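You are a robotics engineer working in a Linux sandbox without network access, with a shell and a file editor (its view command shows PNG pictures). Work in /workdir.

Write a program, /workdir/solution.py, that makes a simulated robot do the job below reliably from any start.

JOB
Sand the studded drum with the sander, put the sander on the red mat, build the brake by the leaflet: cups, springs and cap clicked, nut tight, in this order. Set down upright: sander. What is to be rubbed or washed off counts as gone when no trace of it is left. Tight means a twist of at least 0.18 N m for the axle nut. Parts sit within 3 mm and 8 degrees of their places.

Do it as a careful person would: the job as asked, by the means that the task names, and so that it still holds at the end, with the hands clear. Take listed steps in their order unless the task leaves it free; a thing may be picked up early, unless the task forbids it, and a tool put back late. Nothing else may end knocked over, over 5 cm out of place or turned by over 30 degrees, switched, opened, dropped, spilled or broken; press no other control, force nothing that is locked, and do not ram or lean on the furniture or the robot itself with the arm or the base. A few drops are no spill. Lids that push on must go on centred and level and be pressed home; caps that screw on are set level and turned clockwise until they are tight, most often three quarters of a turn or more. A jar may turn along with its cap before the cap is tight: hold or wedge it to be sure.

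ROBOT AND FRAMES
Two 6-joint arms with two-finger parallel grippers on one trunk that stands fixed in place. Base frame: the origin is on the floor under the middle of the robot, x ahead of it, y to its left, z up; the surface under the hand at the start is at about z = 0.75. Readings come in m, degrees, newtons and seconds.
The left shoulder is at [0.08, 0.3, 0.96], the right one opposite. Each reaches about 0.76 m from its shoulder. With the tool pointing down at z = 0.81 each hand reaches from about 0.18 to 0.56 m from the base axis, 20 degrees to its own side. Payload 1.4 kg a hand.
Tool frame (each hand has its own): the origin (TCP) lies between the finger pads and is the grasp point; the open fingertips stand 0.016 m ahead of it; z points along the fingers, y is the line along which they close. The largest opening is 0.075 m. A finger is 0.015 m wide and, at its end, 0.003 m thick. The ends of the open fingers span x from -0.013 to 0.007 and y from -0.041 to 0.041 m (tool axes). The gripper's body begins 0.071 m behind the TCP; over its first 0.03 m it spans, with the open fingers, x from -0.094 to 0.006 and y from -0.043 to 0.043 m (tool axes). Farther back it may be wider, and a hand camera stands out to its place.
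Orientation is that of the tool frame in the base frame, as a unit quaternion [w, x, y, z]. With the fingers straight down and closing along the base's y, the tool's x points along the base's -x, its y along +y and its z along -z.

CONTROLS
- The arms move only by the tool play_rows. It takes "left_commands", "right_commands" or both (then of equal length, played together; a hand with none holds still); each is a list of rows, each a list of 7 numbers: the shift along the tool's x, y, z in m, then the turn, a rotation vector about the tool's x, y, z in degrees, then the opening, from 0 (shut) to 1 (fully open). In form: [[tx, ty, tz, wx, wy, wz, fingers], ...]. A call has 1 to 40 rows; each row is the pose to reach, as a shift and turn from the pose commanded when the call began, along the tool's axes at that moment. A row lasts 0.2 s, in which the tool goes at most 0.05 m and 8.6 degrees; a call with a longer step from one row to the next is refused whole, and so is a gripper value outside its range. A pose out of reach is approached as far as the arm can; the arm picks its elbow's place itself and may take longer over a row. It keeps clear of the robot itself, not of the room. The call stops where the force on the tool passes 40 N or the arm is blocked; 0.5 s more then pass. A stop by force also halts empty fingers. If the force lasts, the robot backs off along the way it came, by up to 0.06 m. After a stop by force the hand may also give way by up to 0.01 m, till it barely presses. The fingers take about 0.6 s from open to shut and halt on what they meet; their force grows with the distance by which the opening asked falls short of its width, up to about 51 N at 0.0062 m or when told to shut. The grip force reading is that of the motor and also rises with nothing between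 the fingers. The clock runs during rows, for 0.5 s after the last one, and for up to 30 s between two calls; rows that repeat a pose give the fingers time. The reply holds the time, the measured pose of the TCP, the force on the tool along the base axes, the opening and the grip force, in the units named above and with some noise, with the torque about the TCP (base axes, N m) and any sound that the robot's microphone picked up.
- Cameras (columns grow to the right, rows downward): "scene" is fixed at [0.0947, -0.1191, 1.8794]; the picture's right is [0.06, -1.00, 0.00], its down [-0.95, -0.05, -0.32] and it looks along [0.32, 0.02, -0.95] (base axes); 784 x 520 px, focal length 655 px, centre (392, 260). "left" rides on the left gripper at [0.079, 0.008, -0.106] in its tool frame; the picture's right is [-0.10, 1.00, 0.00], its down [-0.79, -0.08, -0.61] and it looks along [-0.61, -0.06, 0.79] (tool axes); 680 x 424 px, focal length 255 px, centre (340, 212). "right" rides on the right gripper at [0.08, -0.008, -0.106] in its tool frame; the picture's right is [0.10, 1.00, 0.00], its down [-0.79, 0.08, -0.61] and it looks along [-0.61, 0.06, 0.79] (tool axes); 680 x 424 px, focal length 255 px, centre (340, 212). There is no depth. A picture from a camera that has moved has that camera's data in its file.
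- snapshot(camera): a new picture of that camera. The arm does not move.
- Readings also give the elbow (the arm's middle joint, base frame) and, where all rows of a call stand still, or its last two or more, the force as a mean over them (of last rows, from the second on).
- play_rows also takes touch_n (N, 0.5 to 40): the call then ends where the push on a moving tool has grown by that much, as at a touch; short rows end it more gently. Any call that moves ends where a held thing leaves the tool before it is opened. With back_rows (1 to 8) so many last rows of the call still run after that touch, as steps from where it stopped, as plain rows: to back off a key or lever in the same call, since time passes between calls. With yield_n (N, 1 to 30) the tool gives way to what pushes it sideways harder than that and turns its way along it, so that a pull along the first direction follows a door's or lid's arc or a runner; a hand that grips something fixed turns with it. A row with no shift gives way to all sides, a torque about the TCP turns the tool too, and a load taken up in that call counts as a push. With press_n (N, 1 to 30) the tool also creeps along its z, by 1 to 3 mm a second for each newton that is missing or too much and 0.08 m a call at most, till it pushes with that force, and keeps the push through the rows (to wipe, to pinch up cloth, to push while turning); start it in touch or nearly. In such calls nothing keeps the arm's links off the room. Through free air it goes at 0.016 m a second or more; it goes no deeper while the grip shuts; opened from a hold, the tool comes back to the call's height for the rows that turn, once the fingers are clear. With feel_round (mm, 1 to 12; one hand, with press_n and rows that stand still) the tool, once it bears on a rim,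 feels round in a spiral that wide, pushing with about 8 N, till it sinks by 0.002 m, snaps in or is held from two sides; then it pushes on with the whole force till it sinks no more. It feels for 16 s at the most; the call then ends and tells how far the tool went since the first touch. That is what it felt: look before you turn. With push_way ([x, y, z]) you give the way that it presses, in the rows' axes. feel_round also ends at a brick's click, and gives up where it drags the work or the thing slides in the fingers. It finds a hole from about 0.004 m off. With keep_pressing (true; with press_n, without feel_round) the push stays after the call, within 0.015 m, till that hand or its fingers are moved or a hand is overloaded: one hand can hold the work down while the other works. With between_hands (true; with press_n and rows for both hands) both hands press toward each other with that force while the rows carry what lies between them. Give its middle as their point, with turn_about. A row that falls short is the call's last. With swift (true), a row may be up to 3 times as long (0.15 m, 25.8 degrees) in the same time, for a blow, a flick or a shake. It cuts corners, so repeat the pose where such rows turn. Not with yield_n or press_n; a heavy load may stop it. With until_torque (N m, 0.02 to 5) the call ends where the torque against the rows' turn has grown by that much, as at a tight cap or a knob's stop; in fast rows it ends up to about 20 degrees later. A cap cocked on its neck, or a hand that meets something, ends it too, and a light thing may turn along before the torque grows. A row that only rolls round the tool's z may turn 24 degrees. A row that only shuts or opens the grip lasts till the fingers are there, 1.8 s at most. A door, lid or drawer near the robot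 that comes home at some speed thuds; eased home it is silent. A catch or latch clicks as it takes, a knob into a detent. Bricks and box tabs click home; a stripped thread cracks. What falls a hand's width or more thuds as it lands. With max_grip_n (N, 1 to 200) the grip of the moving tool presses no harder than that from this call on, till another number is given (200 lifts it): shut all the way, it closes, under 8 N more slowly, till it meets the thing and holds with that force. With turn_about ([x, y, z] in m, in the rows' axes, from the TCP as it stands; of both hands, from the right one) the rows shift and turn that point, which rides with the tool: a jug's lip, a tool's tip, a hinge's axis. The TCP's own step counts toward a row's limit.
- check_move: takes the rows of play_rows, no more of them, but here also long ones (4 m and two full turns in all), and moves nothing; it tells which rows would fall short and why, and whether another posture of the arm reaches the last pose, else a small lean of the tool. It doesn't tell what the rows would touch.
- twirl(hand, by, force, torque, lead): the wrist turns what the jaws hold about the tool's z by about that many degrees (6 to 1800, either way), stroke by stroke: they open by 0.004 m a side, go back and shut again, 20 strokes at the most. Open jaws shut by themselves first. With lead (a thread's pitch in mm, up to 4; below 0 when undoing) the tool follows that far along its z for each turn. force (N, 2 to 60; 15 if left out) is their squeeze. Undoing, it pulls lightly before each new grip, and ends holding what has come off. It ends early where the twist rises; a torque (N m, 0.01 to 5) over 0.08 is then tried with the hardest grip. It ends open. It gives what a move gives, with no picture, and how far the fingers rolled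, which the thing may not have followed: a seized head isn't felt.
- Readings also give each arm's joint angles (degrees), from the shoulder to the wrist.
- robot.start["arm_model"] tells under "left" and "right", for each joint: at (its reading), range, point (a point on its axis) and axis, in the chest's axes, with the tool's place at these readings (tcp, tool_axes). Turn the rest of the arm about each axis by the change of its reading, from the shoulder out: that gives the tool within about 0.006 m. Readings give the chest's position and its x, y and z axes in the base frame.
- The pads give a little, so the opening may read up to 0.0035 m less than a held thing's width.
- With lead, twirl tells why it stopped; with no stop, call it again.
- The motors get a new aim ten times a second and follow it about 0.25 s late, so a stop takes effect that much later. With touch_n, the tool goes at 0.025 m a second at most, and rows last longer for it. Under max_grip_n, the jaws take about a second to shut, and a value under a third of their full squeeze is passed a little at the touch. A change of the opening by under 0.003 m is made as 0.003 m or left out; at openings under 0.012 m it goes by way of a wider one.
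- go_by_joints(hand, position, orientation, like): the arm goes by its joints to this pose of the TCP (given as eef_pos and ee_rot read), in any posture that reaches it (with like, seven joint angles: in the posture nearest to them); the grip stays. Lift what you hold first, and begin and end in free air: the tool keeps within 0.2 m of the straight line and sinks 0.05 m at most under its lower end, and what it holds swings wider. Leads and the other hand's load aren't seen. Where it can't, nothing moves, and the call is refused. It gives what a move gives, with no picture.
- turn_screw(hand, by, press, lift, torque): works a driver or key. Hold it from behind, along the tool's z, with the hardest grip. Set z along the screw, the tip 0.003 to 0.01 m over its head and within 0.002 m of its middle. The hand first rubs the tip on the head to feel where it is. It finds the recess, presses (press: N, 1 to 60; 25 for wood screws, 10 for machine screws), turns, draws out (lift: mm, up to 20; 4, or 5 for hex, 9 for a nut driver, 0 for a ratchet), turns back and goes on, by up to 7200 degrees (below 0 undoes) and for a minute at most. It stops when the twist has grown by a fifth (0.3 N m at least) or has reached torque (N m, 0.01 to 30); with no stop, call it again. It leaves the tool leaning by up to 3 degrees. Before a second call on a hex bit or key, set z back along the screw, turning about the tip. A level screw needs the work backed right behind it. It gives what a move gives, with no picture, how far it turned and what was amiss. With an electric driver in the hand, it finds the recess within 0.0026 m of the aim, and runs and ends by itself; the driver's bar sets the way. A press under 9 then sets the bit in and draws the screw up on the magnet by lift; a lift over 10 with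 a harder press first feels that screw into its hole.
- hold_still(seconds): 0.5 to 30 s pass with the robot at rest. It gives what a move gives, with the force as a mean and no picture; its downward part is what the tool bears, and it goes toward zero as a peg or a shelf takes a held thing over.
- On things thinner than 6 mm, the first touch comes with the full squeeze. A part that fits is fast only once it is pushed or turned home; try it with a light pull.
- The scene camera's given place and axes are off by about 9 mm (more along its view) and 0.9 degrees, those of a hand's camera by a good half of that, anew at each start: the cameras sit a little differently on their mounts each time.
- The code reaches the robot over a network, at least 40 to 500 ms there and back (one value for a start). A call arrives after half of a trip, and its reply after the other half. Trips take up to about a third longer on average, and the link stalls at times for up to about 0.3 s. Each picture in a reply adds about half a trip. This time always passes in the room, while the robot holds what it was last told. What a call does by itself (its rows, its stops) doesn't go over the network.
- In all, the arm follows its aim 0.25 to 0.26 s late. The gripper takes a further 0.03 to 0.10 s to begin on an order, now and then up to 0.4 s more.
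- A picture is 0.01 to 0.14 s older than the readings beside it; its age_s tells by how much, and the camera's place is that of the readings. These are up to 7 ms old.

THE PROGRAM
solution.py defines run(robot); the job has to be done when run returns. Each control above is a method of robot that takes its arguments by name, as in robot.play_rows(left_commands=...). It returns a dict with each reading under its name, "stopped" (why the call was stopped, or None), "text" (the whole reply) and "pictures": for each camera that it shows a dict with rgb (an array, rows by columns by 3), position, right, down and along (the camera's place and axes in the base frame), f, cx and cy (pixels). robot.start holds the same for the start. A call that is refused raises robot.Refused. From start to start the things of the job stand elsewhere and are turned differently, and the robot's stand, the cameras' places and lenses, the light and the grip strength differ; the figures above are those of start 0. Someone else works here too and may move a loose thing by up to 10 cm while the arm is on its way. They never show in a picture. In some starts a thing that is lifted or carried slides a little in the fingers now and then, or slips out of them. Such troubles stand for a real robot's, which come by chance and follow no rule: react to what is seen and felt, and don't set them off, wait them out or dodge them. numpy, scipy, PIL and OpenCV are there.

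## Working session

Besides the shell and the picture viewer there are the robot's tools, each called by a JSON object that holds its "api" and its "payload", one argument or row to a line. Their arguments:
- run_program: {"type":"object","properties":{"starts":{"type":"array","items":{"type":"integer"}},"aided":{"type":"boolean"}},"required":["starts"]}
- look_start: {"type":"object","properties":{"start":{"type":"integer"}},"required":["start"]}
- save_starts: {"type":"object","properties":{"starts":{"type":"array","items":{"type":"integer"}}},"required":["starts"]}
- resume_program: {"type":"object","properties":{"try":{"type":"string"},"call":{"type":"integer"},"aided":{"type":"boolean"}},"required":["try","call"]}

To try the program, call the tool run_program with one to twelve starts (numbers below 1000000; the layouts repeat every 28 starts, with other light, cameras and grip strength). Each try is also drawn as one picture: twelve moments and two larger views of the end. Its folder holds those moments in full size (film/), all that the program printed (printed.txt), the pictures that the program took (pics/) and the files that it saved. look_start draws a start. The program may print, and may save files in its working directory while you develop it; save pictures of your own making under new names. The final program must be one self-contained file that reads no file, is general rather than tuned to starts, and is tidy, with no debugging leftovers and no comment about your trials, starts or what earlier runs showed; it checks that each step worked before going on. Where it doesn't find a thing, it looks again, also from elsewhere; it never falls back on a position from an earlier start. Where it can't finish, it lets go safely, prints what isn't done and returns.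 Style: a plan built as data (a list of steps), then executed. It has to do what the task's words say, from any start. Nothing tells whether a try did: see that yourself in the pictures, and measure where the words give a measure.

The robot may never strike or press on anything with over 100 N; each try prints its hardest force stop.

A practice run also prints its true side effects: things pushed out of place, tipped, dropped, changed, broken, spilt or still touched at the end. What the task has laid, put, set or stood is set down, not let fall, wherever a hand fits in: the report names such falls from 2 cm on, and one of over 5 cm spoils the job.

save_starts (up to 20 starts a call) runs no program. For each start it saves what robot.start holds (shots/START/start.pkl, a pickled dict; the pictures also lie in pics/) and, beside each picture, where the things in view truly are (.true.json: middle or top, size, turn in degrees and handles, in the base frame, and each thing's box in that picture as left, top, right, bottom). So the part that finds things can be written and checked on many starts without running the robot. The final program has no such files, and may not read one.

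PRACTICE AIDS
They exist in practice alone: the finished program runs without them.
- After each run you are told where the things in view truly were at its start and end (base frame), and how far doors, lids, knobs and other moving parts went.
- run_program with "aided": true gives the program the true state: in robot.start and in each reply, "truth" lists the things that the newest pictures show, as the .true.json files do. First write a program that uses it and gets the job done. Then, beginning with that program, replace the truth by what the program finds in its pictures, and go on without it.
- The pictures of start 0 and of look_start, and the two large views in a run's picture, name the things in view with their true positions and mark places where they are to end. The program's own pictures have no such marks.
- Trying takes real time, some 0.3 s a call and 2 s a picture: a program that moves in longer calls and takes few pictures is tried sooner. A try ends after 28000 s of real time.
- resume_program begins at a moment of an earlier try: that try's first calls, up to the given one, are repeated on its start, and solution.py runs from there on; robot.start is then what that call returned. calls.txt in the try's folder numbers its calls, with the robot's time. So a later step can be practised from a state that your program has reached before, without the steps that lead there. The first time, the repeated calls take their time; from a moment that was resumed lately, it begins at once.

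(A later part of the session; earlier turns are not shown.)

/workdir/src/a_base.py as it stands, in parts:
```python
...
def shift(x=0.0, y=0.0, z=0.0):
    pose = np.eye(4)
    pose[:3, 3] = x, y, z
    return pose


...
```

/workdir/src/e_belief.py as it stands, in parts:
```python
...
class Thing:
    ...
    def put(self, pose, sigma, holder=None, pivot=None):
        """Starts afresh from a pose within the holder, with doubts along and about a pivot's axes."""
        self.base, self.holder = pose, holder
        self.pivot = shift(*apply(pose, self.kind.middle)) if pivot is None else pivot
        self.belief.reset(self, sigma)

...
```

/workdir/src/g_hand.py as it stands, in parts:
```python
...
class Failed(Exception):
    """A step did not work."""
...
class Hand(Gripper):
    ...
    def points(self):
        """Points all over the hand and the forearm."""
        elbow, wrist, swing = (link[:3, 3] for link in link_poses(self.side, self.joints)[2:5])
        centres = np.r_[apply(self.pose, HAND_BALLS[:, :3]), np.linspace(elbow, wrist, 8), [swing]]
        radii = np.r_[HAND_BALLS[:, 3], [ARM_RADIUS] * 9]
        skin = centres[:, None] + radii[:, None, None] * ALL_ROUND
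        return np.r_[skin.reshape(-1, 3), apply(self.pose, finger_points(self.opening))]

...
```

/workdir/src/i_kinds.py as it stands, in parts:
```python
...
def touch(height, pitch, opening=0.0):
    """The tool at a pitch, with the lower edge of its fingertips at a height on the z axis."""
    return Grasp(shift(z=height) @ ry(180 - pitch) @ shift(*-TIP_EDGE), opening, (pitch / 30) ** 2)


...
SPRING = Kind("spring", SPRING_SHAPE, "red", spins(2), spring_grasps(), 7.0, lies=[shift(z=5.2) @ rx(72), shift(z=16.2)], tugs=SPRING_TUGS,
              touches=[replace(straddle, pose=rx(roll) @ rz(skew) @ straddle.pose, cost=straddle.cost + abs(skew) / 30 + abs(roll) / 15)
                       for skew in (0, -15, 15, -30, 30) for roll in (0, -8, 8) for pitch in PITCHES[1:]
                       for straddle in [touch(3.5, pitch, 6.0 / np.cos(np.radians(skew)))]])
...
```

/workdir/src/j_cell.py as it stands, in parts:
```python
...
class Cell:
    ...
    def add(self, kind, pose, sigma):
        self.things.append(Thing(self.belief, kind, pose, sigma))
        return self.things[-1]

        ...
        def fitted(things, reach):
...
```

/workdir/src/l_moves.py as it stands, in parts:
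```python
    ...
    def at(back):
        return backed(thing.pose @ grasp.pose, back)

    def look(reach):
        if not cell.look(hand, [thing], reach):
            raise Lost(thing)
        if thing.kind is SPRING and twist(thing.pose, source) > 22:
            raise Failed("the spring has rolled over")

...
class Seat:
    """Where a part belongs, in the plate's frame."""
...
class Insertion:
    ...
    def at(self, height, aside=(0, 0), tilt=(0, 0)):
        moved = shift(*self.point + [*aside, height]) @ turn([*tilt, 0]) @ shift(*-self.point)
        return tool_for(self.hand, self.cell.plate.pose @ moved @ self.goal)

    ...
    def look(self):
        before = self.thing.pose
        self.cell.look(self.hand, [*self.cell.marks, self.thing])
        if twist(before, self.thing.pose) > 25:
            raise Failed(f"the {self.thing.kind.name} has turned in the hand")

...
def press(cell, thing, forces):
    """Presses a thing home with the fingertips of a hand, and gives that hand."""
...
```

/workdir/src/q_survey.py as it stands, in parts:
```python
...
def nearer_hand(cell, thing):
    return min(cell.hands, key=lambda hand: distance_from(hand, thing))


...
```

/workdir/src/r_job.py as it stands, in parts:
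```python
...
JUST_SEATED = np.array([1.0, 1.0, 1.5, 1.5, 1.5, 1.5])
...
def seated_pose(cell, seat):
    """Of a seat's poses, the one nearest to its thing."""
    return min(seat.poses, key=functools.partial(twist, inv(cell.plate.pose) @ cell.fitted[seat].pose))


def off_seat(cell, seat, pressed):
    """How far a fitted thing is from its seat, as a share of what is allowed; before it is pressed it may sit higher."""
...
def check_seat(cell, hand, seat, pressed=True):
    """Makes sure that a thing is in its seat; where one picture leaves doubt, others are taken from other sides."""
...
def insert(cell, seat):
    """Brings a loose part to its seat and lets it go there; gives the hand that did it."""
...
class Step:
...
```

```bash
cd /workdir; grep -v "moved\|   T \|look" runs/065_start24/log.txt | cut -c1-170 | awk 'NR<25 || /STEP 13/{p=1} NR<25 || p' | sed -n '1,130p' | awk '{if(NR>22) print; else print}' | head -120
```

```text
[0] resumed 654 0.000
[0] STEP 12 lower the drum over the shoes t 1144.7 cpu 1.3
[0] carry plan 4.1 [ -65.  -200.     0.2] 46.6 [21 18] 50
[10] took drum right off [ 1.1  0.5  0.8 -0.   0.  -0.1] opening 53.8 [-5.1  1.1 -0.4]
[10] slide 6.0 [ 45.8 149.2   0.    0.    0.   -5. ] [-5.1  1.1 -0.4] T[569, -257, 48]/52/0
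[11] slide 6.0 [ 31.8 146.1   0.    0.    0.   -0.5] [ 3.2 -7.6  2.6] T[565, -254, 48]/50/0
[12] slide 6.1 [ 25.8 140.1   0.    0.    0.    1. ] [ 8.9 -6.9  2.9] T[561, -248, 48]/49/0
[13] slide 6.2 [ 25.3 132.8   0.    0.    0.    1.1] [ 2.8 -6.9  0.6] T[557, -242, 48]/50/0
[14] slide 6.7 [ 22.8 127.3   0.    0.    0.    1.2] [ 6.4 -7.   1.2] T[554, -237, 48]/50/0
[15] slide 6.7 [ 22.4 119.4   0.    0.    0.    0.9] [ 3.1 -6.7 -0.7] T[549, -231, 48]/51/0
[16] slide 6.9 [ 21.3 112.6   0.    0.    0.    0.9] [ 3.8 -6.7  1.5] T[545, -225, 48]/51/0
[17] slide 7.2 [ 20.1 106.3   0.    0.   -0.    1.2] [ 2.1 -7.7 -0.6] T[541, -220, 48]/52/0
[18] slide 7.3 [18.6 99.1  0.   0.  -0.   1.2] [ 8.2 -7.1 -0.5] T[537, -214, 48]/52/0
[19] slide 7.0 [16.2 90.1  0.   0.   0.   0.9] [ 7.8 -7.2  0.9] T[531, -206, 48]/53/0
[20] slide 7.1 [15.6 82.1  0.   0.  -0.   0.6] [ 8.3 -7.7  3. ] T[527, -200, 48]/53/0
[21] slide 7.0 [14.  73.9  0.   0.  -0.   0.4] [ 7.6 -7.3  0.2] T[522, -193, 48]/54/0
[22] slide 6.5 [11.9 63.9  0.   0.  -0.  -0. ] [ 7.4 -5.8  0.1] T[516, -185, 48]/54/0
[23] slide 6.7 [ 9.8 57.3  0.   0.  -0.   0.3] [ 5.4 -6.9  1.1] T[512, -179, 48]/54/0
[24] slide 6.8 [10.1 49.5  0.   0.  -0.   0.3] [ 5.3 -6.3 -1.2] T[507, -173, 48]/54/0
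[25] slide 6.9 [ 7.8 42.4  0.   0.   0.   0.3] [ 4.6 -5.6 -1.4] T[503, -167, 48]/54/0
[26] slide 6.6 [ 7.7 33.3  0.   0.  -0.   0.3] [ 9.7 -6.6 -3.3] T[497, -161, 48]/54/0
[27] slide 6.6 [ 5.  25.7  0.   0.  -0.   0.2] [ 6.2 -5.4  1.9] T[492, -154, 48]/54/0
[28] slide 6.4 [ 4.5 16.7  0.   0.  -0.   0.2] [ 9.6 -6.  -1.8] T[487, -147, 48]/54/0
[29] slide 6.4 [ 2.4  8.9  0.   0.  -0.   0.2] [ 8.  -6.7  0.1] T[482, -140, 48]/54/0
[30] slide 7.0 [ 2.3  3.9  0.   0.  -0.   0.1] [ 5.2 -5.4 -0.7] T[480, -136, 48]/54/0
[35] carry plan 3.6 [ -66.4 -206.2    0.3] 54.6 [22 17] 40
[50] stud [-0.5  0.3 -0.3 -0.1 -0.2  0. ] 9.2
[61] stud [-1.2 -0.1  0.3  0.1  0.  -0.1] 9.2
[66] y [ -64.8 -208.5    0.2   -0.4   -0.1   54.4] [ -65.1 -208.9   -0.7   -0.4   -0.    54.6] (5.0, [-3, 2, -1], 97) (5.0, [-2, 0, -4], 103) T[480, -136, 48]/54/0
[68] y [ -64.8 -208.5    0.2   -0.4   -0.1   54.4] [ -65.6 -209.6   -1.2   -0.9    0.2   54.9] (9.0, [-1, 0, -8], 97) (9.0, [2, -3, -6], 103) T[480, -136, 48]/54/0
[70] y [ -64.8 -208.5    0.2   -0.4   -0.1   54.4] [ -65.7 -210.    -1.2   -1.     0.3   54.9] (11.0, [-1, 2, -11], 97) (11.0, [3, -1, -10], 103) T[480, -136, 48]/54/0
[73] y [ -65.7 -206.2   25.1    0.1   -0.    54.5] [ -67.7 -206.3   15.2   -0.1    0.5   54.9] (12.1, [1, 0, -14], 95) (12.0, [-1, 0, -14], 102) T[478, -133, 64]/55/1
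[76] y [ -65.7 -206.2   25.1    0.1   -0.    54.5] [ -66.  -207.5   17.7   -0.4    0.3   55.2] (12.5, [1, 0, -15], 95) (12.4, [0, 1, -13], 101) T[480, -134, 66]/55/1
[79] y [ -65.7 -206.2   25.1    0.1   -0.    54.5] [ -65.6 -207.5   18.1   -0.1    0.1   55.1] (12.8, [0, 0, -14], 95) (12.7, [3, -1, -12], 101) T[481, -134, 67]/55/1
[82] y [ -65.7 -206.2   25.1    0.1   -0.    54.5] [ -65.2 -206.8   18.9    0.1   -0.1   55.3] (13.1, [-2, 1, -14], 95) (13.0, [4, -1, -13], 101) T[481, -134, 68]/54/1
[85] y [ -65.7 -206.2   25.1    0.1   -0.    54.5] [ -64.1 -207.3   20.    -0.2   -0.2   54.8] (13.3, [0, -1, -14], 94) (13.2, [3, -1, -13], 101) T[482, -134, 69]/54/1
[87] y [ -64.1 -207.3   41.8   -0.2   -0.2   54.8] [ -63.7 -206.5   34.2   -0.2   -0.1   55.2] (13.3, [-1, 1, -14], 94) (13.2, [-3, 0, -13], 99) T[482, -134, 83]/55/1
[89] y [ -64.1 -207.3   63.6   -0.2   -0.2   54.8] [ -61.1 -206.7   58.8   -0.7   -0.6   55.2] (13.5, [-1, 1, -16], 92) (13.4, [1, 0, -12], 97) T[485, -134, 108]/55/1
[91] y [ -64.1 -207.3   85.4   -0.2   -0.2   54.8] [ -60.6 -208.4   80.2   -0.8   -0.3   54.9] (13.6, [0, 0, -13], 89) (13.5, [1, 0, -16], 94) T[485, -136, 129]/54/1
[93] y [ -64.1 -207.3  107.2   -0.2   -0.2   54.8] [ -61.6 -207.7  103.8   -0.5   -0.5   55.1] (13.7, [1, 1, -14], 86) (13.6, [0, -1, -13], 91) T[484, -136, 153]/55/1
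[95] y [ -64.1 -207.3  129.    -0.2   -0.2   54.8] [ -63.  -208.2  124.2   -0.3   -0.1   55.3] (13.7, [0, 2, -13], 83) (13.6, [0, -1, -15], 88) T[483, -136, 173]/55/1
[97] y [ -64.1 -207.3  150.7   -0.2   -0.2   54.8] [ -62.5 -208.6  146.    -0.2   -0.1   55.4] (13.7, [0, 0, -14], 79) (13.7, [1, -2, -13], 83) T[484, -136, 195]/55/1
[100] y [ -64.1 -207.3  172.5   -0.2   -0.2   54.8] [ -62.1 -208.5  170.5   -0.3   -0.4   55.7] (13.7, [0, 1, -14], 74) (13.7, [1, -1, -13], 78) T[484, -136, 220]/55/1
[102] y [ -55.2 -185.3  170.7   -0.3   -0.4   54. ] [ -53.2 -188.2  174.8   -0.7   -0.9   56.6] (13.7, [4, -1, -11], 76) (13.7, [4, -3, -12], 78) T[493, -115, 224]/55/1
[104] y [ -48.3 -162.2  170.9   -0.2   -0.3   52.2] [ -44.9 -164.2  174.9   -1.1   -0.7   53.8] (13.6, [1, -1, -12], 77) (13.6, [2, -3, -11], 80) T[500, -91, 224]/52/1
[106] y [ -41.4 -139.   171.1   -0.2   -0.3   50.5] [ -37.8 -143.9  175.    -2.6   -0.1   50.2] (13.6, [0, 1, -13], 77) (13.5, [3, -3, -12], 81) T[508, -69, 224]/48/2
[108] y [ -34.5 -115.8  171.3   -0.2   -0.2   48.7] [ -32.8 -119.4  174.4   -2.2   -0.    45.7] (13.5, [0, 0, -13], 76) (13.4, [-1, -1, -12], 81) T[513, -45, 223]/44/2
[110] y [-27.6 -92.7 171.5  -0.1  -0.2  47. ] [-29.4 -87.1 178.4  -0.1  -0.3  42.4] (13.5, [0, 2, -14], 74) (13.3, [0, -2, -12], 80) T[517, -14, 227]/40/1
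[112] y [-20.7 -69.5 171.8  -0.1  -0.1  45.2] [-26.2 -62.4 180.9   0.7  -0.4  40.2] (13.3, [-2, 2, -14], 72) (13.2, [-6, -4, -12], 78) T[520, 10, 230]/38/1
[114] y [-13.8 -46.3 172.   -0.1  -0.1  43.5] [-19.4 -39.5 182.2   0.2  -0.1  38.5] (13.1, [-6, 2, -16], 69) (13.0, [-9, -4, -14], 74) T[527, 34, 231]/37/1
[116] y [ -6.9 -23.2 172.2  -0.   -0.   41.7] [-12.  -17.4 182.    0.9  -0.   36.9] (12.9, [-9, 0, -16], 63) (12.8, [-7, -2, -14], 71) T[534, 56, 231]/35/2
[119] y [  0.    0.  172.4  -0.    0.   40. ] [ -5.    4.  182.1   0.5   0.3  34.7] (12.7, [-4, 1, -15], 56) (12.6, [-4, -2, -12], 65) T[541, 77, 231]/33/1
[122] y [  0.    0.  172.4  -0.   -0.   40. ] [ -4.1   4.6 181.6   0.9   0.1  34.5] (12.5, [-3, 2, -14], 56) (12.4, [-5, -3, -12], 65) T[542, 77, 230]/33/1
[128] y [ -0.    0.  172.4  -0.    0.   40. ] [ -1.1   3.6 180.5   0.2   0.1  32.3] (12.0, [-2, 1, -13], 56) (11.9, [-6, -1, -12], 65) T[545, 75, 230]/33/2
[131] y [ -0.    0.  172.4  -0.    0.   40. ] [  0.1   1.8 180.4   0.4   0.1  32.5] (11.7, [2, 2, -12], 55) (11.6, [-7, -2, -13], 64) T[546, 73, 229]/33/2
[134] y [ -0.    0.  172.4  -0.    0.   40. ] [  0.5   1.1 180.2   0.4   0.   32.9] (11.3, [2, 1, -12], 56) (11.3, [-6, -2, -12], 64) T[546, 73, 229]/33/2
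[137] y [ -0.    0.  172.4  -0.    0.   40. ] [  0.3   0.7 179.5   0.4   0.1  32.4] (11.0, [-1, 1, -12], 55) (11.0, [-6, -1, -12], 64) T[546, 72, 228]/33/2
[140] y [ -0.    0.  172.4  -0.    0.   40. ] [  0.4   0.3 179.    0.4   0.1  33. ] (10.7, [3, 0, -11], 56) (10.7, [-4, 0, -11], 64) T[546, 72, 228]/33/2
[143] y [ -0.    0.  172.4  -0.    0.   40. ] [  1.5  -0.6 178.2   0.2  -0.1  32.4] (10.4, [3, 1, -10], 56) (10.5, [-5, -2, -11], 64) T[547, 71, 227]/33/2
[145] y [  0.8  -0.3 154.3   0.1  -0.   36.2] [  7.6   3.  147.3   2.2  -1.1  32.3] (10.4, [-1, 0, -15], 54) (10.5, [4, 2, -8], 72) T[552, 75, 195]/31/5
[148] y [ -0.   -0.  130.4  -0.    0.   40. ] [ -0.8 -10.  127.   -0.8   1.2  32. ] (10.6, [6, 0, -10], 68) (10.6, [-3, -1, -11], 73) T[545, 63, 175]/32/1
[154] y [ -0.   -0.  130.4  -0.    0.   40. ] [  0.6  -7.3 126.1  -0.1   0.2  32.3] (10.8, [7, -1, -11], 69) (10.8, [-3, 0, -12], 73) T[545, 65, 175]/32/1
[157] y [ -0.   -0.  130.4  -0.    0.   40. ] [ -1.   -2.6 125.9  -0.1   0.1  31.6] (11.0, [5, -1, -12], 69) (11.0, [-4, 0, -12], 74) T[544, 70, 175]/32/1
[160] y [ -0.   -0.  130.4  -0.    0.   40. ] [ -1.   -2.5 125.8  -0.1   0.   31.6] (11.2, [5, 1, -12], 70) (11.2, [-3, 0, -12], 73) T[544, 70, 175]/32/1
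[163] y [ -0.   -0.  130.4  -0.    0.   40. ] [ -0.9  -2.1 125.8  -0.2   0.1  31.9] (11.3, [4, -1, -12], 69) (11.4, [-4, -1, -12], 73) T[544, 70, 175]/32/1
[166] y [ -0.   -0.  130.4  -0.    0.   40. ] [ -0.8  -1.1 125.7   0.   -0.1  31.6] (11.5, [4, -1, -11], 70) (11.5, [-5, -1, -12], 73) T[544, 71, 175]/32/1
[169] y [ -0.   -0.  130.4  -0.    0.   40. ] [ -0.   -0.2 125.6  -0.1  -0.2  31.9] (11.7, [4, 0, -12], 69) (11.7, [-4, -2, -12], 73) T[545, 72, 175]/32/1
[171] y [ -0.   -0.1 115.2  -0.   -0.1  36. ] [  2.4  11.6 121.4   1.6  -1.9  31.1] (11.7, [4, -2, -13], 66) (11.7, [1, -2, -6], 77) T[547, 83, 171]/31/3
[174] y [  0.   -0.  104.7  -0.    0.   40. ] [  3.3   6.  105.1  -0.1  -0.7  31.2] (11.6, [5, 0, -11], 73) (11.6, [-6, -1, -12], 77) T[548, 78, 154]/32/1
[180] y [  0.    0.  104.7  -0.    0.   40. ] [  1.1   3.2 103.9   0.4  -0.3  31.5] (11.5, [5, 0, -11], 74) (11.7, [-4, -1, -11], 77) T[547, 75, 153]/32/1
[183] y [  0.    0.  104.7  -0.    0.   40. ] [  1.3   2.6 103.7   0.4  -0.3  31.6] (11.6, [4, 2, -12], 74) (11.7, [-5, -1, -12], 77) T[547, 75, 153]/33/1
[186] y [  0.    0.  104.7  -0.    0.   40. ] [  1.1   1.5 103.5   0.3  -0.3  31.5] (11.6, [6, 0, -11], 74) (11.8, [-4, -1, -13], 77) T[546, 74, 153]/33/1
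[189] y [  0.    0.  104.7  -0.    0.   40. ] [ -0.    0.6 102.3   0.3  -0.1  31.5] (11.6, [6, 0, -12], 74) (11.8, [-5, -1, -12], 77) T[546, 73, 152]/33/1
[192] y [ 0.   0.  91.7 -0.   0.  40. ] [-0.  -3.2 95.6 -0.6 -0.  31.8] (11.6, [6, 0, -10], 76) (11.8, [-2, 0, -10], 77) T[545, 70, 145]/33/0
[198] y [ 0.   0.  90.2  0.  -0.  40. ] [ 0.3 -2.3 94.5 -0.3 -0.1 31.4] (11.4, [3, 1, -12], 76) (11.6, [-2, -2, -9], 78) T[546, 70, 144]/33/0
[201] y [ 0.   0.  90.2  0.  -0.  40. ] [ 0.3 -1.7 93.8 -0.3 -0.1 31.4] (11.3, [5, 0, -12], 76) (11.4, [-2, -1, -10], 78) T[546, 71, 143]/33/1
[204] y [ 0.   0.  90.2  0.  -0.  40. ] [-0.2 -1.5 93.2 -0.2 -0.1 31.3] (11.1, [3, 0, -12], 76) (11.3, [-4, -1, -11], 78) T[545, 71, 143]/33/1
[207] y [ 0.   0.  90.2  0.  -0.  40. ] [-1.1 -1.  92.6 -0.1  0.1 31.6] (11.0, [2, 0, -13], 76) (11.1, [-3, -1, -11], 78) T[544, 72, 142]/33/1
[210] y [ 0.   0.  84.6  0.  -0.  40. ] [-1.5  1.5 90.1  0.6  0.  32.2] (11.0, [2, 0, -11], 76) (11.1, [-2, -1, -10], 78) T[544, 74, 139]/33/1
[213] y [ 0.   0.  82.1  0.  -0.  40. ] [-1.4  1.9 89.   0.8 -0.1 32.2] (11.0, [5, 0, -11], 77) (11.1, [-3, 0, -10], 78) T[544, 74, 138]/33/2
[216] y [ 1. -1. 84.  0. -0. 40.] [-1.6  1.9 88.7  0.8 -0.  32.2] (11.0, [0, 0, -11], 77) (11.2, [-3, -2, -11], 78) T[544, 74, 138]/33/2
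[219] y [ 1.  -1.  83.7  0.  -0.  40. ] [-1.2  1.7 87.8  0.9 -0.1 32.1] (11.0, [3, 0, -11], 77) (11.2, [-7, -2, -11], 78) T[544, 74, 137]/33/1
[222] y [-1.  -2.  82.8  0.  -0.  40. ] [-1.3  0.6 86.8  0.3  0.1 31.7] (10.9, [3, 0, -11], 77) (11.2, [-5, -1, -11], 78) T[544, 73, 136]/33/1
[225] y [-1.  -2.  81.8  0.  -0.  40. ] [-0.6 -0.3 85.9  0.2 -0.  31.8] (10.9, [2, 2, -9], 78) (11.2, [-4, -1, -9], 78) T[545, 73, 135]/33/1
[228] y [ 2.   1.  80.9  0.  -0.  40. ] [ 0.2 -0.2 86.  -0.1  0.2 32.6] (10.9, [-3, 1, -11], 77) (11.2, [-6, -1, -10], 77) T[546, 74, 135]/33/1
[231] y [ 2.  1. 81.  0. -0. 40.] [ 1.1 -0.4 85.9 -0.2  0.2 32.7] (10.9, [-2, 0, -11], 77) (11.2, [-6, -2, -11], 77) T[546, 74, 135]/33/1
[234] y [ 1.   3.  80.8  0.  -0.  40. ] [ 1.8  1.2 85.8  0.   0.  32.8] (10.9, [2, -1, -10], 77) (11.2, [-7, -3, -8], 76) T[547, 75, 135]/33/1
[237] y [ 1.   3.  80.8  0.  -0.  40. ] [ 1.9  1.5 85.8 -0.   0.1 33. ] (10.9, [3, 0, -9], 77) (11.2, [-4, -4, -8], 76) T[547, 75, 135]/33/1
[240] y [ 1.  -3.  80.8  0.  -0.  40. ] [ 1.7  1.2 85.8 -0.1  0.2 32.4] (10.9, [2, 2, -9], 77) (11.2, [-3, -1, -7], 77) T[547, 75, 135]/33/1
[243] y [ 1.  -3.  80.8  0.  -0.  40. ] [ 1.9  1.  86.  -0.   0.3 32.7] (10.9, [1, 3, -8], 77) (11.2, [-1, 1, -6], 77) T[547, 75, 135]/34/1
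[246] y [-3.  -1.5 81.   0.  -0.  40. ] [ 3.4  0.1 85.9 -0.7 -0.5 32.7] (10.9, [6, 3, -8], 79) (11.2, [2, 0, -7], 79) T[548, 74, 135]/34/1
[249] y [-3.  -1.5 80.9  0.  -0.  40. ] [ 3.7 -0.2 85.9 -0.8 -0.9 32.6] (11.0, [4, 3, -9], 80) (11.2, [2, 1, -8], 80) T[548, 73, 135]/34/1
[252] y [-1.  -3.  80.9  0.  -0.  40. ] [ 3.  -0.9 86.1 -0.3 -0.9 32.9] (11.0, [2, 3, -10], 80) (11.2, [1, 2, -8], 80) T[548, 73, 135]/34/1
[255] y [-1.  -3.  81.1  0.  -0.  40. ] [ 2.7 -1.6 85.9  0.1 -0.9 32.9] (11.0, [0, 2, -11], 79) (11.2, [0, 2, -9], 80) T[548, 72, 135]/34/2
[258] y [-3.5  0.  80.9  0.  -0.  40. ] [ 2.1 -1.8 86.1  0.1 -0.9 32.9] (11.0, [5, 2, -9], 80) (11.2, [2, 1, -8], 81) T[547, 71, 135]/34/2
[261] y [-3.5  0.  81.1  0.  -0.  40. ] [ 1.9 -1.9 86.  -0.  -0.9 33.1] (10.9, [5, 2, -9], 80) (11.2, [2, 1, -9], 81) T[547, 71, 135]/34/2
[264] y [-1.   3.5 81.   0.  -0.  40. ] [-3.4 -1.8 85.   0.2  0.  32.4] (10.9, [5, -2, -11], 80) (11.2, [-3, -2, -10], 80) T[543, 71, 135]/34/1
[267] y [-1.   3.5 80.   0.  -0.  40. ] [-3.2 -0.6 85.  -0.  -0.  31.9] (10.9, [2, -2, -11], 80) (11.2, [-4, -2, -9], 80) T[543, 71, 135]/33/1
[270] y [-3.  3. 80.  0. -0. 40.] [-3.3 -0.6 85.   0.1 -0.1 32.1] (10.9, [7, -1, -11], 80) (11.2, [-4, -4, -9], 80) T[543, 71, 135]/33/1
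[273] y [-3.  3. 80.  0. -0. 40.] [-3.1 -0.4 85.   0.  -0.2 31.9] (10.9, [8, -2, -11], 80) (11.2, [-3, -4, -9], 80) T[543, 71, 135]/33/1
[276] y [-2.  -3.5 80.   0.  -0.  40. ] [-3.  -1.  85.  -0.1 -0.2 31.9] (10.9, [5, -1, -10], 80) (11.2, [-2, -1, -11], 80) T[543, 71, 135]/33/1
[279] y [-2.  -3.5 80.   0.  -0.  40. ] [-2.9 -1.4 85.  -0.1 -0.1 32.1] (10.9, [4, 1, -11], 80) (11.2, [-3, -1, -10], 80) T[543, 71, 134]/33/1
[282] y [ 0.5  4.  80.   0.  -0.  40. ] [-3.5 -0.8 85.2 -0.2  0.5 32.4] (10.9, [0, -2, -12], 79) (11.2, [-6, -3, -10], 77) T[543, 72, 135]/34/1
[285] y [ 0.5  4.  80.2  0.  -0.  40. ] [-3.1 -0.5 85.5 -0.2  0.7 32.3] (10.9, [0, -3, -12], 78) (11.2, [-6, -5, -9], 76) T[543, 72, 135]/34/1
[288] y [ 0.  -4.5 80.5  0.  -0.  40. ] [-2.5 -1.  85.6 -0.2  0.7 32.6] (10.9, [-2, 0, -13], 78) (11.2, [0, 0, -7], 76) T[544, 72, 135]/34/1
[291] y [ 0.  -4.5 80.6  0.  -0.  40. ] [-1.8 -1.3 84.3  0.4  0.4 33.5] (11.0, [-1, 1, -14], 78) (11.2, [0, 0, -9], 77) T[544, 72, 133]/34/2
[294] y [-1.5  4.  79.3  0.  -0.  40. ] [-1.9 -0.3 84.   0.5  0.3 33. ] (11.0, [4, -3, -12], 78) (11.2, [-3, -2, -9], 77) T[544, 72, 133]/34/2
[297] y [-1.5  4.  79.   0.  -0.  40. ] [-1.2  0.7 83.6  0.4 -0.  32.6] (10.9, [6, -5, -13], 78) (11.2, [-5, -4, -8], 77) T[544, 72, 133]/34/2
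[300] y [ 2.5  4.  78.6  0.  -0.  40. ] [-1.2  0.2 83.1 -0.   0.4 33. ] (10.9, [1, -6, -14], 78) (11.2, [-8, -6, -9], 76) T[545, 72, 132]/35/1
[303] y [ 2.5  4.  78.1  0.  -0.  40. ] [-1.1  0.2 82.3 -0.1  0.6 32.9] (10.9, [1, -5, -14], 78) (11.2, [-9, -9, -9], 75) T[545, 72, 132]/35/1
[306] y [-0.5  0.2 70.3  0.  -0.  40. ] [-1.2  0.6 79.1 -0.   0.6 33.5] (10.9, [5, -3, -12], 79) (11.2, [-1, -4, -6], 76) T[545, 72, 128]/36/1
[309] y [-0.5  0.4 67.1  0.  -0.  40. ] [-1.4  0.6 73.7  0.2  0.5 34.2] (10.9, [4, -3, -12], 79) (11.2, [-3, -3, -8], 77) T[544, 72, 123]/36/1
[312] y [-0.6  0.3 61.7  0.  -0.  40. ] [-1.1  0.3 70.7 -0.1  0.5 34.8] (10.9, [4, -4, -12], 80) (11.2, [-4, -3, -5], 77) T[545, 72, 120]/36/1
[315] y [-0.4  0.3 58.7  0.  -0.  40. ] [-1.1  0.6 60.  -0.3  0.4 35.8] (10.9, [2, -3, -12], 81) (11.2, [-1, 0, -8], 78) T[544, 72, 108]/37/0
[318] y [-0.5  0.5 48.   0.  -0.  40. ] [-0.5  0.2 53.6 -0.7  0.6 36.1] (10.9, [4, -2, -9], 81) (11.2, [-4, -4, -3], 79) T[545, 72, 102]/38/0
[321] y [-0.1  0.5 41.6  0.  -0.  40. ] [-0.  -0.2 52.8 -0.9  0.7 36.2] (10.9, [4, -2, -8], 82) (11.2, [-4, -4, -2], 79) T[545, 71, 101]/39/1
[324] y [ 0.1  0.3 40.8  0.  -0.  40. ] [-0.1 -0.6 52.  -1.5  0.9 37.2] (10.9, [2, -2, -6], 82) (11.2, [-3, -4, 0], 80) T[546, 71, 100]/40/1
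[327] y [ 0.1  0.3 40.7  0.  -0.  40. ] [-0.5  0.1 43.4 -1.1  1.1 37.4] (10.9, [3, -3, -4], 82) (11.2, [-2, -4, 1], 80) T[545, 71, 91]/41/1
[330] y [-0.1  0.7 40.7  0.  -0.  40. ] [-0.5  0.2 43.4 -1.1  1.  37.3] (10.9, [3, -2, -5], 82) (11.2, [-2, -3, 0], 80) T[545, 71, 91]/41/1
[333] y [-0.   0.7 40.7  0.  -0.  40. ] [-0.4  0.3 43.5 -1.1  1.  37.3] (10.9, [1, -2, -3], 82) (11.2, [-2, -4, 4], 80) T[545, 71, 91]/41/1
```

```bash
cd /workdir; awk '/STEP 13/{p=1} p' runs/065_start24/log.txt | grep -v "moved\|   T \|look" | cut -c1-150 | awk 'NR<=45 || !/sink/' | head -90
```

```text
[350] STEP 13 press the outer bearing into the hub t 1469.8 cpu 16.8
[350] route bearing 1.1 54 l20@[405 186   0]:0.4 l20@[544  72 127]:0.7
[360] took bearing left off [-0.6  0.1 -0.1 -0.1 -0.1 -0.1] opening 40.7 [-0.1 -0.9  0.8]
[362] route bearing 1.0 8 l1@[406 185  33]:0.0 l1@[544  72 127]:1.0
[370] sink [-3.8  1.1] 3.0 [0.5 0.3 7.7] [-0.5 -1.  -0.1] [-0.6 -0.2  6.5] T[545, 70, 142]/37/1 
[370] level 134.3 []
[377] sink [0. 0.] 3.0 [ 0.7 -0.5  8.1] [-0.1 -0.3  0. ] [ 0.7 -1.2  7.1] T[545, 70, 142]/37/0 
[377] level 133.9 [134.3]
[383] sink [-1.   0.5] 3.0 [ 0.7 -0.2  8.9] [-0.  -0.2 -0.2] [ 0.8 -2.4  4.9] T[545, 70, 142]/37/0 
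[383] level 134.6 [134.3 133.9]
[389] sink [-1.  1.] 3.0 [0.8 0.5 9.4] [-0.  -0.2  0. ] [ 1.2 -0.6  3.6] T[545, 70, 142]/37/0 
[389] level 135.0 [134.3 133.9 134.6]
[395] sink [-1.5  0. ] 3.0 [-2.9  1.  15.7] [0.1 0.2 0.2] [ 0.2 -1.5 -0.1] T[542, 71, 149]/37/1 
[396] sink [-1.5  0. ] 3.0 [-2.8  1.1 14.5] [ 0.2 -0.  -0.2] [ 1.5 -1.3  2.1] T[542, 71, 147]/37/1 
[396] level 140.3 [134.3 133.9 134.6 135. ]
[403] sink [ 2.  -1.5] 3.0 [ 0.6 -0.5  9.3] [0.2 0.3 0.2] [-0.7  0.6  1.8] T[545, 70, 142]/37/1 
[404] sink [ 2.  -1.5] 3.0 [ 1.  -0.8  8.4] [ 0.1 -0.1  0. ] [-0.6 -0.4  7.6] T[545, 70, 142]/37/1 
[404] level 134.0 [134.3 133.9 134.6 135. ]
[410] sink [-1.   1.5] 3.0 [1.  0.3 8.7] [-0.2 -0.3  0. ] [ 3.1 -1.8  4.7] T[545, 70, 142]/37/1 
[410] level 134.3 [134.3 133.9 134.6 135.  134. ]
[416] sink [-1.  -0.5] 3.0 [-6.6  1.8 29. ] [0.2 0.8 0.1] [-0.2  0.2  2.3] T[537, 72, 162]/37/1 
[416] level 154.7 [134.3 133.9 134.6 135.  134.  134.3]
[422] sink [-0.5  1.5] 3.0 [-1.9  1.8 11.7] [-0.   0.4  0.2] [ 0.9 -0.7  5. ] T[542, 72, 145]/37/1 
[423] sink [-0.5  1.5] 3.0 [1.1 0.5 8.9] [-0.4 -0.5  0.1] [ 0.8 -1.4  6. ] T[545, 70, 142]/37/0 
[423] level 134.4 [134.3 133.9 134.6 135.  134.  134.3]
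[428] sink [-1. -1.] 3.0 [-3.4 -0.3 10.9] [ 0.1  0.4 -0. ] [-0.7  0.7  4.8] T[542, 70, 145]/37/0 
[429] sink [-1. -1.] 3.0 [-2.7 -0.1 10.4] [-0.1  0.1 -0. ] [-1.5 -0.4  8. ] T[542, 70, 145]/37/0 
[429] level 136.7 [134.3 133.9 134.6 135.  134.  134.3 134.4]
[435] sink [ 2.5 -1. ] 3.0 [0.8 0.1 8.6] [ 0.3  0.2 -0.2] [-1.2 -0.8  6.2] T[545, 70, 143]/37/1 
[435] level 134.6 [134.3 133.9 134.6 135.  134.  134.3 134.4 136.7]
[441] sink [-1.5  1.5] 3.0 [0.8 0.5 8.8] [-0.4 -0.9  0. ] [ 4.1 -1.   5.1] T[545, 70, 142]/37/1 
[441] level 135.0 [134.3 133.9 134.6 135.  134.  134.3 134.4 136.7 134.6]
[447] sink [ 1. -2.] 3.0 [-0.  -1.   8.9] [ 0.1 -0.1  0.1] [-0.4  0.7  3.4] T[545, 70, 142]/37/1 
[447] level 134.6 [134.3 133.9 134.6 135.  134.  134.3 134.4 136.7 134.6 135. ]
[454] sink [ 2.5 -1.5] 3.0 [ 1.  -0.5  8.7] [0.  0.3 0.1] [-1.   0.1  6.7] T[545, 70, 142]/37/0 
[454] level 134.5 [134.3 133.9 134.6 135.  134.  134.3 134.4 136.7 134.6 135.  134.6]
[460] sink [-2.  2.] 3.0 [0.5 0.7 9.2] [-0.4 -0.8  0.1] [ 2.5 -0.8  3.4] T[545, 70, 142]/37/1 
[460] level 135.0 [134.3 133.9 134.6 135.  134.  134.3 134.4 136.7 134.6 135.  134.6 134.5]
[466] sink [-1.5  0.5] 3.0 [-2.4  0.9 12.3] [ 0.1 -0.1 -0.1] [ 1.5 -0.2  3.3] T[542, 72, 145]/37/1 
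[467] sink [-1.5  0.5] 3.0 [-2.3  1.1 11.8] [-0.1 -0.1  0.4] [ 0.3 -0.1  4.7] T[542, 72, 145]/38/0 
[467] level 137.3 [134.3 133.9 134.6 135.  134.  134.3 134.4 136.7 134.6 135.  134.6 134.5 135. ]
[473] sink [ 2. -2.] 3.0 [-0.  -0.7  9.7] [0.1 0.2 0.2] [ 0.5 -0.3  2.7] T[545, 70, 143]/38/1 
[474] sink [ 2. -2.] 3.0 [ 1.  -0.7  8.8] [0.  0.1 0.2] [-0.9 -1.3  6.8] T[545, 70, 142]/38/1 
[474] level 134.4 [134.3 133.9 134.6 135.  134.  134.3 134.4 136.7 134.6 135.  134.6 134.5 135.  137.3]
[481] sink [-0.5  2. ] 3.0 [0.6 0.6 9. ] [-0.5 -0.7 -0.1] [ 4.7 -3.2  1.5] T[545, 70, 142]/37/1 
[481] level 135.5 [134.3 133.9 134.6 135.  134.  134.3 134.4 136.7 134.6 135.  134.6 134.5 135.  137.3 134.4]
[489] level 134.6 [134.3 133.9 134.6 135.  134.  134.3 134.4 136.7 134.6 135.  134.6 134.5 135.  137.3 134.4 135.5]
[495] level 134.9 [134.3 133.9 134.6 135.  134.  134.3 134.4 136.7 134.6 135.  134.6 134.5 135.  137.3 134.4 135.5 134.6]
[502] level 134.7 [134.3 133.9 134.6 135.  134.  134.3 134.4 136.7 134.6 135.  134.6 134.5 135.  137.3 134.4 135.5 134.6 134.9]
[509] level 154.3 [134.3 133.9 134.6 135.  134.  134.3 134.4 136.7 134.6 135.  134.6 134.5 135.  137.3 134.4 135.5 134.6 134.9 134.7]
[515] level 134.9 [134.3 133.9 134.6 135.  134.  134.3 134.4 136.7 134.6 135.  134.6 134.5 135.  137.3 134.4 135.5 134.6 134.9 134.7]
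[520] level 134.5 [134.3 133.9 134.6 135.  134.  134.3 134.4 136.7 134.6 135.  134.6 134.5 135.  137.3 134.4 135.5 134.6 134.9 134.7 134.9]
[526] level 134.8 [134.3 133.9 134.6 135.  134.  134.3 134.4 136.7 134.6 135.  134.6 134.5 135.  137.3 134.4 135.5 134.6 134.9 134.7 134.9 134.5]
[528] FAILED press the outer bearing into the hub the bearing does not go in fit:2866 insert:2851 run:1879 enter:1848
[530] route bearing -0.1 1 l1@[543  79 230]:0.0 l1@[441 304   0]:-0.1
[537] down [-2.  -0.8 -0.9] [-3.9  0.2  3.5]
[541] route bearing 1.3 50 l20@[439 303   0]:0.4 l20@[544  72 127]:0.9
[550] took bearing left off [ 0.4  0.4  0.3 -0.1 -0.1 -0.1] opening 40.5 [-1.8 -0.4  1.5]
[552] route bearing 0.7 6 l1@[440 303  36]:0.0 l1@[544  72 127]:0.7
[562] level 137.4 []
[570] level 134.5 [137.4]
[571] bear 10  [-5.9  2.   4.9] [ 0.1  0.3 -1.4]
[572] bear 18  [-4.1  2.8  1.6] [-0.6 -0.5 -1.4]
[573] bear 25  [-2.4  0.5  3.2] [-0.2 -0.1 -3.2]
[578] sits [-0.9 -0.2  6.1] 0.2 T[545, 70, 139]/37/1
[578] choose 0.8 left 152.0
[589] on [-0.5  0.8 12.5]
[590] bear 10  [ 0.4 -0.3  7.1] [-0.1  0.1 -0.2]
[591] bear 18  [-8.4  2.7  1.1] [-0.2  0.5 -2.9]
[592] bear 25  [ 5.5 -3.7  4. ] [ 0.4  1.2 -2. ]
[593] bear 28  [-4.5  2.5 -1.7] [-1.3 -0.2 -3. ]
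[596] sits [-0.7  0.7  3.4] 4.6 T[545, 70, 136]/37/5
[602] sits [-0.5  0.6  3.6] 5.6 T[545, 70, 136]/37/5
[602] FAILED press the outer bearing into the hub the bearing sat askew fit:2879 check_seat:2842
[604] FAILED press the outer bearing into the hub the bearing is out of reach fit:2866 insert:2849 fetch:1718 tug:1652 best_hold:1513
[612] again 0 bearing False 0.41 [ 256.6 -398.4    6. ]
[612] perched False 0.94 [470.6 104.5  52.9   0.5  -1.1   0. ]
[619] again 1 bearing False 0.37 [291.8 223.1   5.9]
[619] perched False 0.86 [515.2  96.7 134.5   7.9   0.8   7.2]
[642] again 2 bearing False 0.48 [287.  409.5   5.9]
[642] perched False 0.98 [527.4  88.3 132.4  14.1   0.9   2.4]
[648] again 3 bearing False 0.64 [899.6 290.8   6. ]
[648] perched False 0.95 [533.   94.4 125.5  -4.8  -7.5  -0.9]
[648] FAILED press the outer bearing into the hub the bearing is nowhere to be seen find_again:2695
[648] END failed 13 the bearing is nowhere to be seen
```

```bash
cd /workdir && tmp/e <<'EOF'
cut('r_job','def fit(cell, seat):','def bring_drum_near','''def press_home(cell, hand, seat):
    """Presses a thing till it clicks or, if it is not made to click, till it is seen to be home."""
    thing = cell.fitted[seat]
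    for count, allowed in enumerate((0, 0.55, 0.55, 0.7, 0.9)):
        if thing in cell.clicked:
            cell.look(hand, [*cell.marks, thing])
            return
        check_seat(cell, hand, seat, False)
        if not seat.clicks and off_seat(cell, seat, True) < allowed:
            return
        if count < 4:
            clicks = sum(each.clicks for each in cell.hands)
            hand = press(cell, thing, seat.forces)
            play = [0, 0, 0, 5 * (seat.kind is SPRING), 0, 0] if seat.clicks else [0, 0, 1.5, 2, 2, 0]
            thing.put(seated_pose(cell, seat), JUST_SEATED + play, cell.plate)
            if sum(each.clicks for each in cell.hands) > clicks:
                cell.clicked.add(thing)
    raise Failed(f"the {thing.kind.name} does not go home")


def fit(cell, seat):
    hand = insert(cell, seat) if seat not in cell.fitted else nearer_hand(cell, cell.plate)
    (press_home if seat.forces else check_seat)(cell, hand, seat)


''')
sub('r_job','''11.5, 32, forces=(10, 18, 25, 28), spare=8)),''','''11.5, 32, bite=1.7, forces=(10, 18, 25, 29, 29), spare=8)),''')
sub('r_job','''    Step("press the outer bearing into the hub", fit, Seat(''','''    Step("press the outer bearing into the hub", fit,
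         Seat(''')
sub('l_moves','''    slack: float = 2.3 ''','''    bite: float = 3.8     # how far past its mate's edge it is surely in
    slack: float = 2.3 ''')
sub('l_moves','self.seat.entry - 3.8','self.seat.entry - self.seat.bite')
sub('l_moves','''    def at(height):
        return shift(z=height) @ thing.pose @ turned @ touch.pose
''','''    def at(height):
        """A round thing that sits cocked is pressed on its high side."""
        place, lever = thing.pose @ turned, thing.kind.points[:, 0].max() / 3 * (len(thing.kind.turns) > 6)
        return shift(z=height) @ place @ shift(lever * np.clip(12 * place[2, 0], -1, 1)) @ touch.pose
''')
EOF
grep -n "def best_hold" -A32 src/k_route.py; cat tmp/build.sh
```

```text
63:def best_hold(cell, thing, grasps, spare):
64-    rooms = {hand: cell.room(hand, [thing]) for hand in cell.hands}
65-    pairs = [(hand, grasp) for hand in cell.hands for grasp in grasps]
66-    costs = [grasp.cost + hand.parked / 2 for hand, grasp in pairs]
67-    hold = pairs and Holds(rooms, pairs, (thing.pose @ thing.kind.turns)[None], spare, costs).choose()
68-    if not hold:
69-        raise Failed(f"no hand can get at the {thing.kind.name}") if thing in cell.fitted.values() else Lost(thing, "is out of reach")
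70-    return hold
71-
72-
73-def bench_spots(cell, thing, allowed=lambda spot: True):
74-    """Poses in which a thing can lie on an open part of the bench, each with its cost."""
75-    others = np.concatenate([apply(other.pose, other.kind.points[::4])[:, :2] for other in cell.things if other is not thing])
76-    size = np.linalg.norm(thing.kind.points - thing.kind.middle, axis=1).max()
77-    low, high = FREE_BENCH[0] + size / 3, FREE_BENCH[2] - size / 3
78-    grid = apply(cell.plate.pose, np.mgrid[low[0]:high[0]:15, low[1]:high[1]:15, 0:1].reshape(3, -1).T)[:, :2]
79-    space = cKDTree(others).query(grid)[0] - size
80-    reach = np.min([np.abs(np.linalg.norm(grid - shoulder(side)[:2], axis=1) - 380) for side in SIDES], 0)
81-    costs = np.clip(1 - space / 45, 0, None)
82-    spots, taken = [], []
83-    for k in np.argsort(costs + reach / 400):
84-        if space[k] > 8 and len(taken) < 10 and all(np.linalg.norm(grid[k] - place) > 70 for place in taken) and allowed(grid[k]):
85-            taken.append(grid[k])
86-            yaws = np.arange(0, 360 / (2 if thing.kind in (CYLINDER, SANDER) else 1), 30) if len(thing.kind.turns) < 4 else [0]
87-            spots += [(shift(*grid[k]) @ rz(yaw) @ lying(thing.kind, 0), costs[k]) for yaw in yaws]
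88-    return spots
89-
90-
91-def spots_for(cell, thing):
92-    """Where a thing can be set down for a new grasp."""
93-    kind = thing.kind
94-    spots = bench_spots(cell, thing)
95-    if kind is CYLINDER:
#!/bin/bash
cd /workdir; cat src/[a-z]_*.py tmp/harness.py "$@" > solution.py
```

```bash
cd /workdir && tmp/b 17
```

```text
(no output)
```

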